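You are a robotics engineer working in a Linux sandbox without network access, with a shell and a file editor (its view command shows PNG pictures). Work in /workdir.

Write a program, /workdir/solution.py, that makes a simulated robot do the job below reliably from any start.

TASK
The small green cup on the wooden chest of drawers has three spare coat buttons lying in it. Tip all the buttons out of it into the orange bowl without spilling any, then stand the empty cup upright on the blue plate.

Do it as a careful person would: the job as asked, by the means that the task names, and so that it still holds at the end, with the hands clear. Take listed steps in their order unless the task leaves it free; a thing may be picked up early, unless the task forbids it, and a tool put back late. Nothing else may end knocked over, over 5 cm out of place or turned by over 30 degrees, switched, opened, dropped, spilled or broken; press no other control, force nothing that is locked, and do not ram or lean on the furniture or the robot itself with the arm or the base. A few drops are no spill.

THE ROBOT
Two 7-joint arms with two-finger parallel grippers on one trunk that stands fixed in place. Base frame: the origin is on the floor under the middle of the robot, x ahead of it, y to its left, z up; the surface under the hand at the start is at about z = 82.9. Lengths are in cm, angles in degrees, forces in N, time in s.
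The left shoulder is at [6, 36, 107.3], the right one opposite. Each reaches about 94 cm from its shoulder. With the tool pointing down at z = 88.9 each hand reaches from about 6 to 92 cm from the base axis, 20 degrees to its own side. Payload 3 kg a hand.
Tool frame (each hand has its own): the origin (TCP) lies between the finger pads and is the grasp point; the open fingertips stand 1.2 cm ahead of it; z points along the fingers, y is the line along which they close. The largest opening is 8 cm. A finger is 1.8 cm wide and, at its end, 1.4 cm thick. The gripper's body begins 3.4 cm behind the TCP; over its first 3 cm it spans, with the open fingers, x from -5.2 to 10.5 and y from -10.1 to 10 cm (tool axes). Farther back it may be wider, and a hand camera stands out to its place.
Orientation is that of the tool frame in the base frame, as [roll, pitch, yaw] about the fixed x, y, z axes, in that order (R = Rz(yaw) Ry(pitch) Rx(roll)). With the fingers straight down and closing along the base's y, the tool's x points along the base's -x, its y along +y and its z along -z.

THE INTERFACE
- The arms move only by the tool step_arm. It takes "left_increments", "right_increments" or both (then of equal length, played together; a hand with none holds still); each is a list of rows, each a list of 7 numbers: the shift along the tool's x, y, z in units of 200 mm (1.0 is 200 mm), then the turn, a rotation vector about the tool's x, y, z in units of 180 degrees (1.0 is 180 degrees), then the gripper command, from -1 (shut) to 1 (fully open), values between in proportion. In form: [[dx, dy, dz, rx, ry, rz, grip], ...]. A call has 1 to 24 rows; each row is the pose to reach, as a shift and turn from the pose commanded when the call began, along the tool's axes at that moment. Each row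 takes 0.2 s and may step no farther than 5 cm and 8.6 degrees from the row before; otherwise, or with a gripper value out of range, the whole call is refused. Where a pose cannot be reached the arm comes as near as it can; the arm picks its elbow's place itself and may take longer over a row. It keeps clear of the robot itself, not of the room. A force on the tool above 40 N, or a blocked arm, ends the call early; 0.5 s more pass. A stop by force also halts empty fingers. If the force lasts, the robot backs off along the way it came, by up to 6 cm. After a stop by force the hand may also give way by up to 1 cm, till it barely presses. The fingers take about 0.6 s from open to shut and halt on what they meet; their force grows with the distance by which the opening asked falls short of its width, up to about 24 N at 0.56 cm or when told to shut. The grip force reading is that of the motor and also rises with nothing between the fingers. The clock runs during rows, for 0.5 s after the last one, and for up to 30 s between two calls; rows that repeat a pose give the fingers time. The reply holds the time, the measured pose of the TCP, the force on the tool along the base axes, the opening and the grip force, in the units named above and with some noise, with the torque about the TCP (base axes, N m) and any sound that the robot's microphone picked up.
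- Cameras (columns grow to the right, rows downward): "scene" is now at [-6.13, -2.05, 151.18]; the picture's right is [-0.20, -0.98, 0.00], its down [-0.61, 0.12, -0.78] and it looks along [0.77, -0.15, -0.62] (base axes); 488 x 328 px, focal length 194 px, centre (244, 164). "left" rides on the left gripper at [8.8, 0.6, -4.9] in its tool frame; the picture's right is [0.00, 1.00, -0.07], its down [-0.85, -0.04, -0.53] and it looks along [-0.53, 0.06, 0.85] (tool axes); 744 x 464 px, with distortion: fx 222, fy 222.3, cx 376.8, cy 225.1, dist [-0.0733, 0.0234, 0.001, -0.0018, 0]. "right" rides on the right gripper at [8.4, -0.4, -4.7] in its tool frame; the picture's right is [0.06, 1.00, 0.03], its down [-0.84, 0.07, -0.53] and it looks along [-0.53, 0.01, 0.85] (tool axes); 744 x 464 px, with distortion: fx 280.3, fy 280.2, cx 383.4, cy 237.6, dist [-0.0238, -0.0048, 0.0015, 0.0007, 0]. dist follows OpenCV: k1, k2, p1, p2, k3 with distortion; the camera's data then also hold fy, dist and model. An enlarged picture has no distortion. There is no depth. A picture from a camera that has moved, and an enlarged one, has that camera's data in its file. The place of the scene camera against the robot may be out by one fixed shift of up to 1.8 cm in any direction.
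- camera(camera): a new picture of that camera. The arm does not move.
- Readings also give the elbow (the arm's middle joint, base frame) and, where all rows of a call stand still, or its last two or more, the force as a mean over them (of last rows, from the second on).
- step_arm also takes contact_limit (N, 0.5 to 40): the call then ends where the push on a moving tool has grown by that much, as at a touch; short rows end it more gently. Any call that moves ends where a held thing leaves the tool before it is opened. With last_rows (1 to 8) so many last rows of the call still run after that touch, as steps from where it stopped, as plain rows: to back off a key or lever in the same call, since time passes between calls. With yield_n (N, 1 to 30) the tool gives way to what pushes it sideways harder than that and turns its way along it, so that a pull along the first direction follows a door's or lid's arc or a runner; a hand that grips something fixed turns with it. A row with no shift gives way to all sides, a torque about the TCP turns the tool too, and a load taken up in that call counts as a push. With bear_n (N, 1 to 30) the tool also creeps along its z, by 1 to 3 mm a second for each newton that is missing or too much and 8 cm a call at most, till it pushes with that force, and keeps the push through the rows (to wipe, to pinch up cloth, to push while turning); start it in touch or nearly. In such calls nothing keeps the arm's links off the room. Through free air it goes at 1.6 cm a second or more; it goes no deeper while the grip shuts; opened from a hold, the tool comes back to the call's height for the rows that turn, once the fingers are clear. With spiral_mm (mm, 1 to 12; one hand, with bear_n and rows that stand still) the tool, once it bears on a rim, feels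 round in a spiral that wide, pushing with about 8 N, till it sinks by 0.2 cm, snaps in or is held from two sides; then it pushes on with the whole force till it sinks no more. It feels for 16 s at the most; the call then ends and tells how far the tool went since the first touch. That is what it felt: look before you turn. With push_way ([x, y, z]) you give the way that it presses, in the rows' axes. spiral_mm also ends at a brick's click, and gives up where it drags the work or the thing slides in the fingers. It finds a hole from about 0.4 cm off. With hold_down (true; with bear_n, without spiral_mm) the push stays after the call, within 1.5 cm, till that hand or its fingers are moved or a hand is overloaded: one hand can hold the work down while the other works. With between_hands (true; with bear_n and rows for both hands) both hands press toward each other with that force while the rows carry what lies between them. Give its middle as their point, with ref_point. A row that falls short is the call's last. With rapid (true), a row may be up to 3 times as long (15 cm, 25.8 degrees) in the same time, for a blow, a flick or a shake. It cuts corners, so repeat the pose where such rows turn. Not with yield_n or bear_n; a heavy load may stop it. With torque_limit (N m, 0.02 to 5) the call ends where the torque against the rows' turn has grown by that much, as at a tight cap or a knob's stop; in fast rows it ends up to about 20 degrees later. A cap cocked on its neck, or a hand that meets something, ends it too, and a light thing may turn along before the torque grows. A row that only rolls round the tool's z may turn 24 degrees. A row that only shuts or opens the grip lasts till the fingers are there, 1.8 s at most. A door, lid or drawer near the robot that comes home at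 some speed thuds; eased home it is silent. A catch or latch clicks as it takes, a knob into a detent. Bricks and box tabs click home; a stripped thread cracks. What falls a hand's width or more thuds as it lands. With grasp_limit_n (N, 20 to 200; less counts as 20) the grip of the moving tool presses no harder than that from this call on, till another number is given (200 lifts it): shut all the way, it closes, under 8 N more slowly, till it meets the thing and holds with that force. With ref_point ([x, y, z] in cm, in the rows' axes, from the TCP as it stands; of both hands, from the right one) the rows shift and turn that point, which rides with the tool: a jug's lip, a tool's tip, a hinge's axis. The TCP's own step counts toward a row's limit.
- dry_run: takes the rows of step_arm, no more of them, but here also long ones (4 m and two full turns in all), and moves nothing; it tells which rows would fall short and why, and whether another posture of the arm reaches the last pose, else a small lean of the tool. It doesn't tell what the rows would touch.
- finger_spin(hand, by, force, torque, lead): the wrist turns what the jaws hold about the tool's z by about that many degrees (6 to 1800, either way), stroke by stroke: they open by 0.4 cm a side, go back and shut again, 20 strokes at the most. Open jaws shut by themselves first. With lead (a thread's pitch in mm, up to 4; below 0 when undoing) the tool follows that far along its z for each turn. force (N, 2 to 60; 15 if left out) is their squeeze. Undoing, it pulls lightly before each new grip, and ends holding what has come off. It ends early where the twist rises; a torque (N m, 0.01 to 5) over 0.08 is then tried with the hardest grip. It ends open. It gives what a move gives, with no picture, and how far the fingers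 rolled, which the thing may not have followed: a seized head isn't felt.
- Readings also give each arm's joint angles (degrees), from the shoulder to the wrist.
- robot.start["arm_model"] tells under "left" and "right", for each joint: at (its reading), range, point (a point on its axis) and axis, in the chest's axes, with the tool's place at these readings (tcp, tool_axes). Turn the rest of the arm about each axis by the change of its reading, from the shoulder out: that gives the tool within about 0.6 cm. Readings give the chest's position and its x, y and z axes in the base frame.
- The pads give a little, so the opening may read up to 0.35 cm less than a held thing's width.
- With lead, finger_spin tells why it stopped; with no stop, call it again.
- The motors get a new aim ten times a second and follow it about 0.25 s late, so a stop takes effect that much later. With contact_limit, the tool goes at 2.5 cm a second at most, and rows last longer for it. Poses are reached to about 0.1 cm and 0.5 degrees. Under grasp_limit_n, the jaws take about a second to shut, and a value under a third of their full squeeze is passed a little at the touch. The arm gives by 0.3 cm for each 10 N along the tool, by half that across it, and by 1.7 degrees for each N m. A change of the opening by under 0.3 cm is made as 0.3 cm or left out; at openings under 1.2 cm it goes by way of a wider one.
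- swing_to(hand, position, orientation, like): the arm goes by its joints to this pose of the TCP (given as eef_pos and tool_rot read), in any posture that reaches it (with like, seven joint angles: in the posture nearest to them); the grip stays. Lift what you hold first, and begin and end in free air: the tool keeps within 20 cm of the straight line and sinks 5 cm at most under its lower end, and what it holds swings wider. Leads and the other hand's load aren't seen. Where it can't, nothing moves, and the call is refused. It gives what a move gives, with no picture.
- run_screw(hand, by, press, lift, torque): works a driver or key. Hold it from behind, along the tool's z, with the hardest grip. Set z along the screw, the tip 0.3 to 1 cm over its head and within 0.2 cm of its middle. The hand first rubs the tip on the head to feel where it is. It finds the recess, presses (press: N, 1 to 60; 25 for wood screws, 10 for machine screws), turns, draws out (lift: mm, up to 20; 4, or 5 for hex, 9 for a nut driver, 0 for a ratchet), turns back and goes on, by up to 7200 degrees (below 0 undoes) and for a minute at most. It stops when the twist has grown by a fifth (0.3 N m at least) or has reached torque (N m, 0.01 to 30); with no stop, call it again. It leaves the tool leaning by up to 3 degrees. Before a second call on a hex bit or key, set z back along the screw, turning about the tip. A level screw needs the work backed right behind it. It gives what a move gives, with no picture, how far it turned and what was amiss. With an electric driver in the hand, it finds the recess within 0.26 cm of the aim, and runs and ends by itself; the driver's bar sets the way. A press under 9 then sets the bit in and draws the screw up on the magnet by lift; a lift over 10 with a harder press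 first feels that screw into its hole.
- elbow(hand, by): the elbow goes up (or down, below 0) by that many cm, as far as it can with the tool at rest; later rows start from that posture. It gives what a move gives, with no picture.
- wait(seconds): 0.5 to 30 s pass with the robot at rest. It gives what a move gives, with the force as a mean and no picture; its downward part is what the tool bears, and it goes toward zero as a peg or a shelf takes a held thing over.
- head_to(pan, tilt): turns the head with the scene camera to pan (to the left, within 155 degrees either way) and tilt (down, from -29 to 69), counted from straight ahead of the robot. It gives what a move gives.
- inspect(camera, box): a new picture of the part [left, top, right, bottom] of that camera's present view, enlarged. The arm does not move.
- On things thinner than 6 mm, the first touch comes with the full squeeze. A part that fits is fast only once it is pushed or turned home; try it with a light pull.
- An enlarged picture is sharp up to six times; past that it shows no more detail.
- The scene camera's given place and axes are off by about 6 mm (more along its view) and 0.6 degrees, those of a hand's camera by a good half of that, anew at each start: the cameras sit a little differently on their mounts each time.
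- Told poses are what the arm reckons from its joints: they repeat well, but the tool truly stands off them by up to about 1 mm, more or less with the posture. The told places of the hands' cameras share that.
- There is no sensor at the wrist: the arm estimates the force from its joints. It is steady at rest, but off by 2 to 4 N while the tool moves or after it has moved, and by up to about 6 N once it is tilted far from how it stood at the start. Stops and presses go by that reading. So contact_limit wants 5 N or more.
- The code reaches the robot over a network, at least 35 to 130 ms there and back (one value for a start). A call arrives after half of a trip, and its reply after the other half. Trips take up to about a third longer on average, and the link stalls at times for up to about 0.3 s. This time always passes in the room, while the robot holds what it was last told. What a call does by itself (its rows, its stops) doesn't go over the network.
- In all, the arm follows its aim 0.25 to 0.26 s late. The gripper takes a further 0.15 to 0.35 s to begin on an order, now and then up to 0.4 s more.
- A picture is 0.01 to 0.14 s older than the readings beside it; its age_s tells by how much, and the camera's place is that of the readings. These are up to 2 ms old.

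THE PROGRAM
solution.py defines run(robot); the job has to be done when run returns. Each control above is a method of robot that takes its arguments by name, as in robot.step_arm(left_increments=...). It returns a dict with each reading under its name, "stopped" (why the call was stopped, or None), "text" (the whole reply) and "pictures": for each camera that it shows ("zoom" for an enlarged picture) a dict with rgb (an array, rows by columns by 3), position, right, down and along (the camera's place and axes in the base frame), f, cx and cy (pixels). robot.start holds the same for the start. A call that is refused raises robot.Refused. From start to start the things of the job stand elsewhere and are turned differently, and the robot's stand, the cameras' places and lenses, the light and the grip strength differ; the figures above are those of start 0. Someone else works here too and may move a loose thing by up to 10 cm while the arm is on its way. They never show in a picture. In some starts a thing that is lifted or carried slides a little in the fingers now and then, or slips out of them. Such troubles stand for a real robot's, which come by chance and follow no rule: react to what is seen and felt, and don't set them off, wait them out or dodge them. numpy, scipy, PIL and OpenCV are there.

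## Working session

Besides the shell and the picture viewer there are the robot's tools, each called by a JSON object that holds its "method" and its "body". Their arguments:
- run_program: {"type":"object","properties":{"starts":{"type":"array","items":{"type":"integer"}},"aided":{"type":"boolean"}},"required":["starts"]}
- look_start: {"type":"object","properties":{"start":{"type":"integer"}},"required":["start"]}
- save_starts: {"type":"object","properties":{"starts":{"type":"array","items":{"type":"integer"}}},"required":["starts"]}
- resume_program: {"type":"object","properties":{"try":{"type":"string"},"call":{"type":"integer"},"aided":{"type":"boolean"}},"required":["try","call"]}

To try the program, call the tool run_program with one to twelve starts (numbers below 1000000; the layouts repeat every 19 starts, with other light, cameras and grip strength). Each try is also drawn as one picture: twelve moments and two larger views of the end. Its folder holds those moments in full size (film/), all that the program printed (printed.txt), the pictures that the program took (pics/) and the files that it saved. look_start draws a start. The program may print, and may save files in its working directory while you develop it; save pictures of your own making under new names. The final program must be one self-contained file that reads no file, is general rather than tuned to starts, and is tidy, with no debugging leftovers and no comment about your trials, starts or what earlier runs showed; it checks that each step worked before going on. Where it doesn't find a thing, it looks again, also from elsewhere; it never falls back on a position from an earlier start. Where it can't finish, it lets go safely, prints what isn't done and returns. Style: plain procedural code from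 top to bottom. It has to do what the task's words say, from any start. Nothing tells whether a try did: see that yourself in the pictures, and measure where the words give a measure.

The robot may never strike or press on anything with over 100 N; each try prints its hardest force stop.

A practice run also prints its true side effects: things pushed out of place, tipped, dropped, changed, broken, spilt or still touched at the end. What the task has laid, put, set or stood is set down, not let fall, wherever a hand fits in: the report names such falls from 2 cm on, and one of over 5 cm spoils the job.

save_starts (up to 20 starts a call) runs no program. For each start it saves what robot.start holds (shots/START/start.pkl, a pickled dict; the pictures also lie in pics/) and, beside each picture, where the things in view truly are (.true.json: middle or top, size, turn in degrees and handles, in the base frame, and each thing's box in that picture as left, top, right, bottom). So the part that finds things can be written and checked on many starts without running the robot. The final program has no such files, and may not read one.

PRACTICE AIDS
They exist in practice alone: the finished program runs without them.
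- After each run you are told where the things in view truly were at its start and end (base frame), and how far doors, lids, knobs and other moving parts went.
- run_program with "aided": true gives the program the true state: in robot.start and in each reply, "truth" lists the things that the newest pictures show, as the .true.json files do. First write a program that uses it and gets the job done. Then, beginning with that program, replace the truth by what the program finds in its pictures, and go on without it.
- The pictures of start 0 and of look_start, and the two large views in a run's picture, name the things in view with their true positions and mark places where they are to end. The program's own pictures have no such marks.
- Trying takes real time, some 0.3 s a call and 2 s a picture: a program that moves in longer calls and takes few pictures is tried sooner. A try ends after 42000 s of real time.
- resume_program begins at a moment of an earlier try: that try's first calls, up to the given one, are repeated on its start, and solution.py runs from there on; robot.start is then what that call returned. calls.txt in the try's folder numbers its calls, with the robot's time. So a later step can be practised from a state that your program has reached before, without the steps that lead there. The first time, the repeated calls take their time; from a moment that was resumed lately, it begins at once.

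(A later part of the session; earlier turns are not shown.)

View /workdir/runs/043_start8009/film.png

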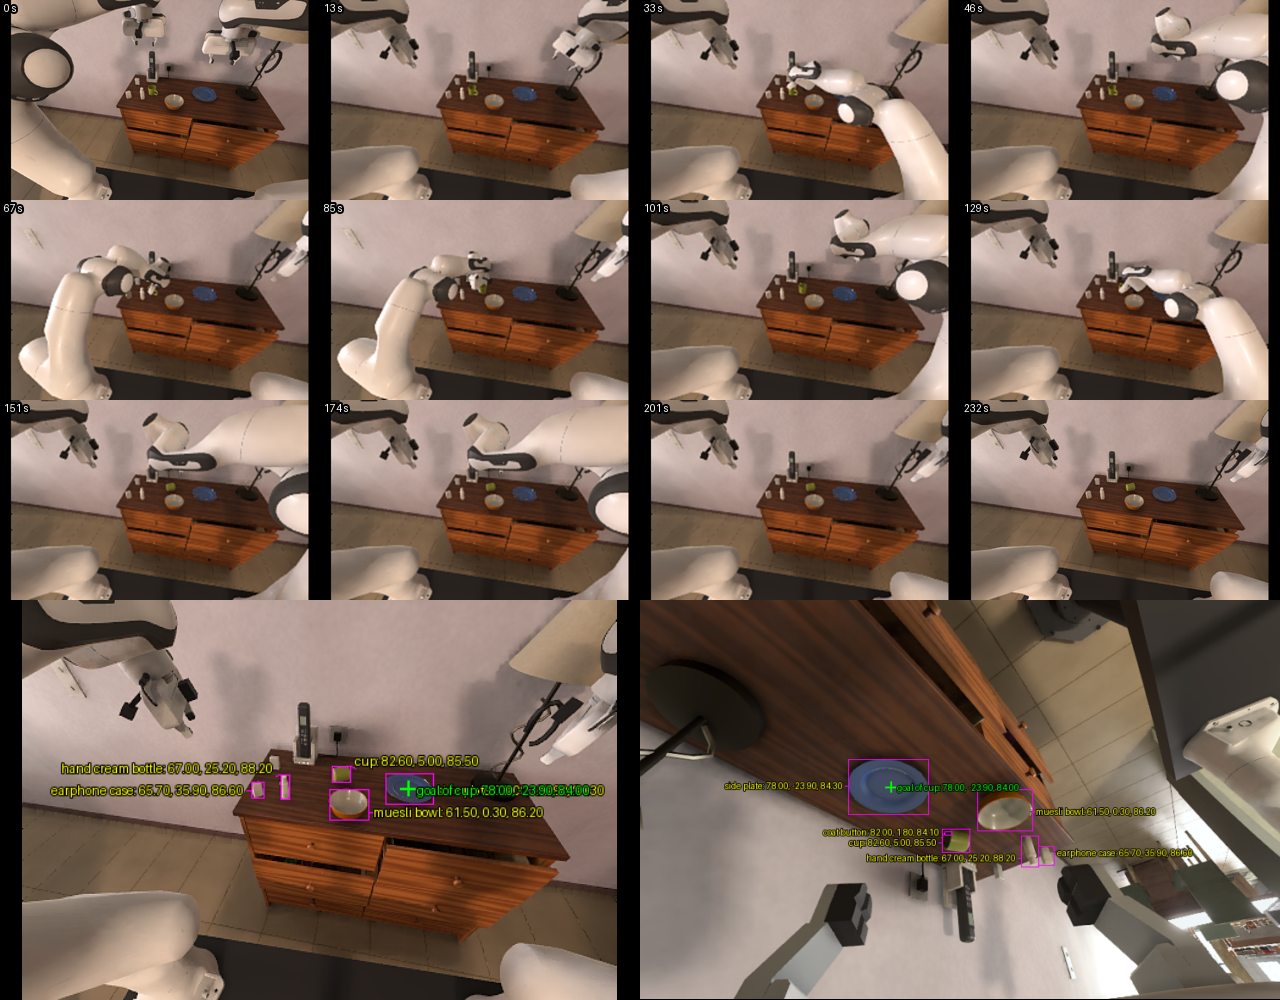

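```bash
cd /workdir && cut -c1-200 runs/043_start8009/log.txt | sed -n 18,42p; grep -h -A1 "pic.*\['pick_up'" runs/043_*/log.txt | grep sightings | awk '{printf "%s %s; ", $3,$4}'; cd dev; cat show.py; python show.py 2 043_start8009:7,8 043_start8010:22,40
```

```text
      pic 5 camera left ['look_from_above', 'survey']
      pic 6 inspect left ['examine_cup', 'survey']
  cup sightings [(0.95, 0.43)]
  err survey cup [ 0.07 -0.07 -0.24] 2.0 1.02 bowl [ 0.33 -0.38] plate [-0.36  0.02]
plan right yaw -165.0 lean 43.0 direct True cost 11.94
      t 27.2 l [ 46.01  40.01 122.97] w 7.99 0.1 F [ 0.9 -0.5 -0.3] q [-11 -31  -1 127  14  80 -80] dq 2.0 
      t 30.6 r [74.2  18.62 94.16] w 7.99 0.0 F [0.1 1.1 1.1] q [ 35  57   4  62  40  30 -63] dq 4.0 
      pic 7 camera right ['pick_up', 'handle_cup']
  cup sightings [(0.79, 0.19)]
  err hover cup [ 0.02 -0.09 -0.1 ] 2.0 1.02 bowl [ 0.33 -0.38] plate [-0.36  0.02]
      t 33.0 r [74.12 18.5  93.09] w 7.99 0.1 F [-0.4  2.1  0. ] q [ 35  58   4  62  40  29 -64] dq 5.0 
      pic 8 camera right ['pick_up', 'handle_cup']
  cup sightings [(0.71, 2.82)]
Trouble: the cup no longer shows under the hand
      t 34.8 r [74.11 18.49 94.57] w 7.99 0.0 F [ 0.3  0.3 -1.1] q [ 35  56   4  62  40  30 -62] dq 4.0 
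      t 38.2 r [ 45.99 -40.03 123.13] w 7.99 0.1 F [ 2.6  0.9 -0.3] q [-11 -33  -1 130  13  76 -64] dq 1.0 
      pic 9 camera left ['find_things', 'survey']
      pic 10 camera right ['find_things', 'survey']
      pic 11 camera scene ['find_things', 'survey']
  cup sightings [(0.76, 0.32), (1.0, 0.41)]
      t 45.7 r [ 75.21 -20.98 116.68] w 7.99 0.1 F [ 2.6  1.8 -0.4] q [ 19  24   2  76 -33  76 -92] dq 2.0 
      pic 12 camera right ['look_from_above', 'survey']
  dish plate 1.0 0.81
  cup sightings [(0.0, 0.0)]
      t 48.2 r [ 58.37   2.36 116.7 ] w 7.99 0.2 F [ 2.9  2.5 -0.7] q [ 45  15   0  88 -33  79 -83] dq 0.0 
[(0.99, 0.31)]; [(1.0, 0.29)]; [(0.98, 0.37)]; [(0.96, 0.35)]; [(0.79, 0.19)]; [(0.71, 2.82)]; [(0.96, 0.63)]; [(0.96, 0.19)]; [(0.95, 0.31)]; [(0.94, 0.26)]; [(0.98, 0.63)]; [(0.99, 0.32)]; [(0.98, 0.21)]; [(0.98, 0.13)]; [(0.99, 0.61)]; [(1.0, 0.47)]; [(0.89, 0.7)]; [(0.89, 0.77)]; [(0.81, 0.25)]; [(0.79, 0.08)]; [(0.8, 0.41)]; [(0.79, 0.12)]; from load import *
ims=[];L=[];C={}
for a in sys.argv[2:]:
    r,ks=a.split(':'); d=run_pics(r)
    for k in ks.split(','): ims.append(d['pics'][int(k)]['pic']['rgb']); L.append(r+' '+k)
c=int(sys.argv[1]); w=min(744,1488//c); mont(ims,c,w,w*464//744,labels=L)
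```

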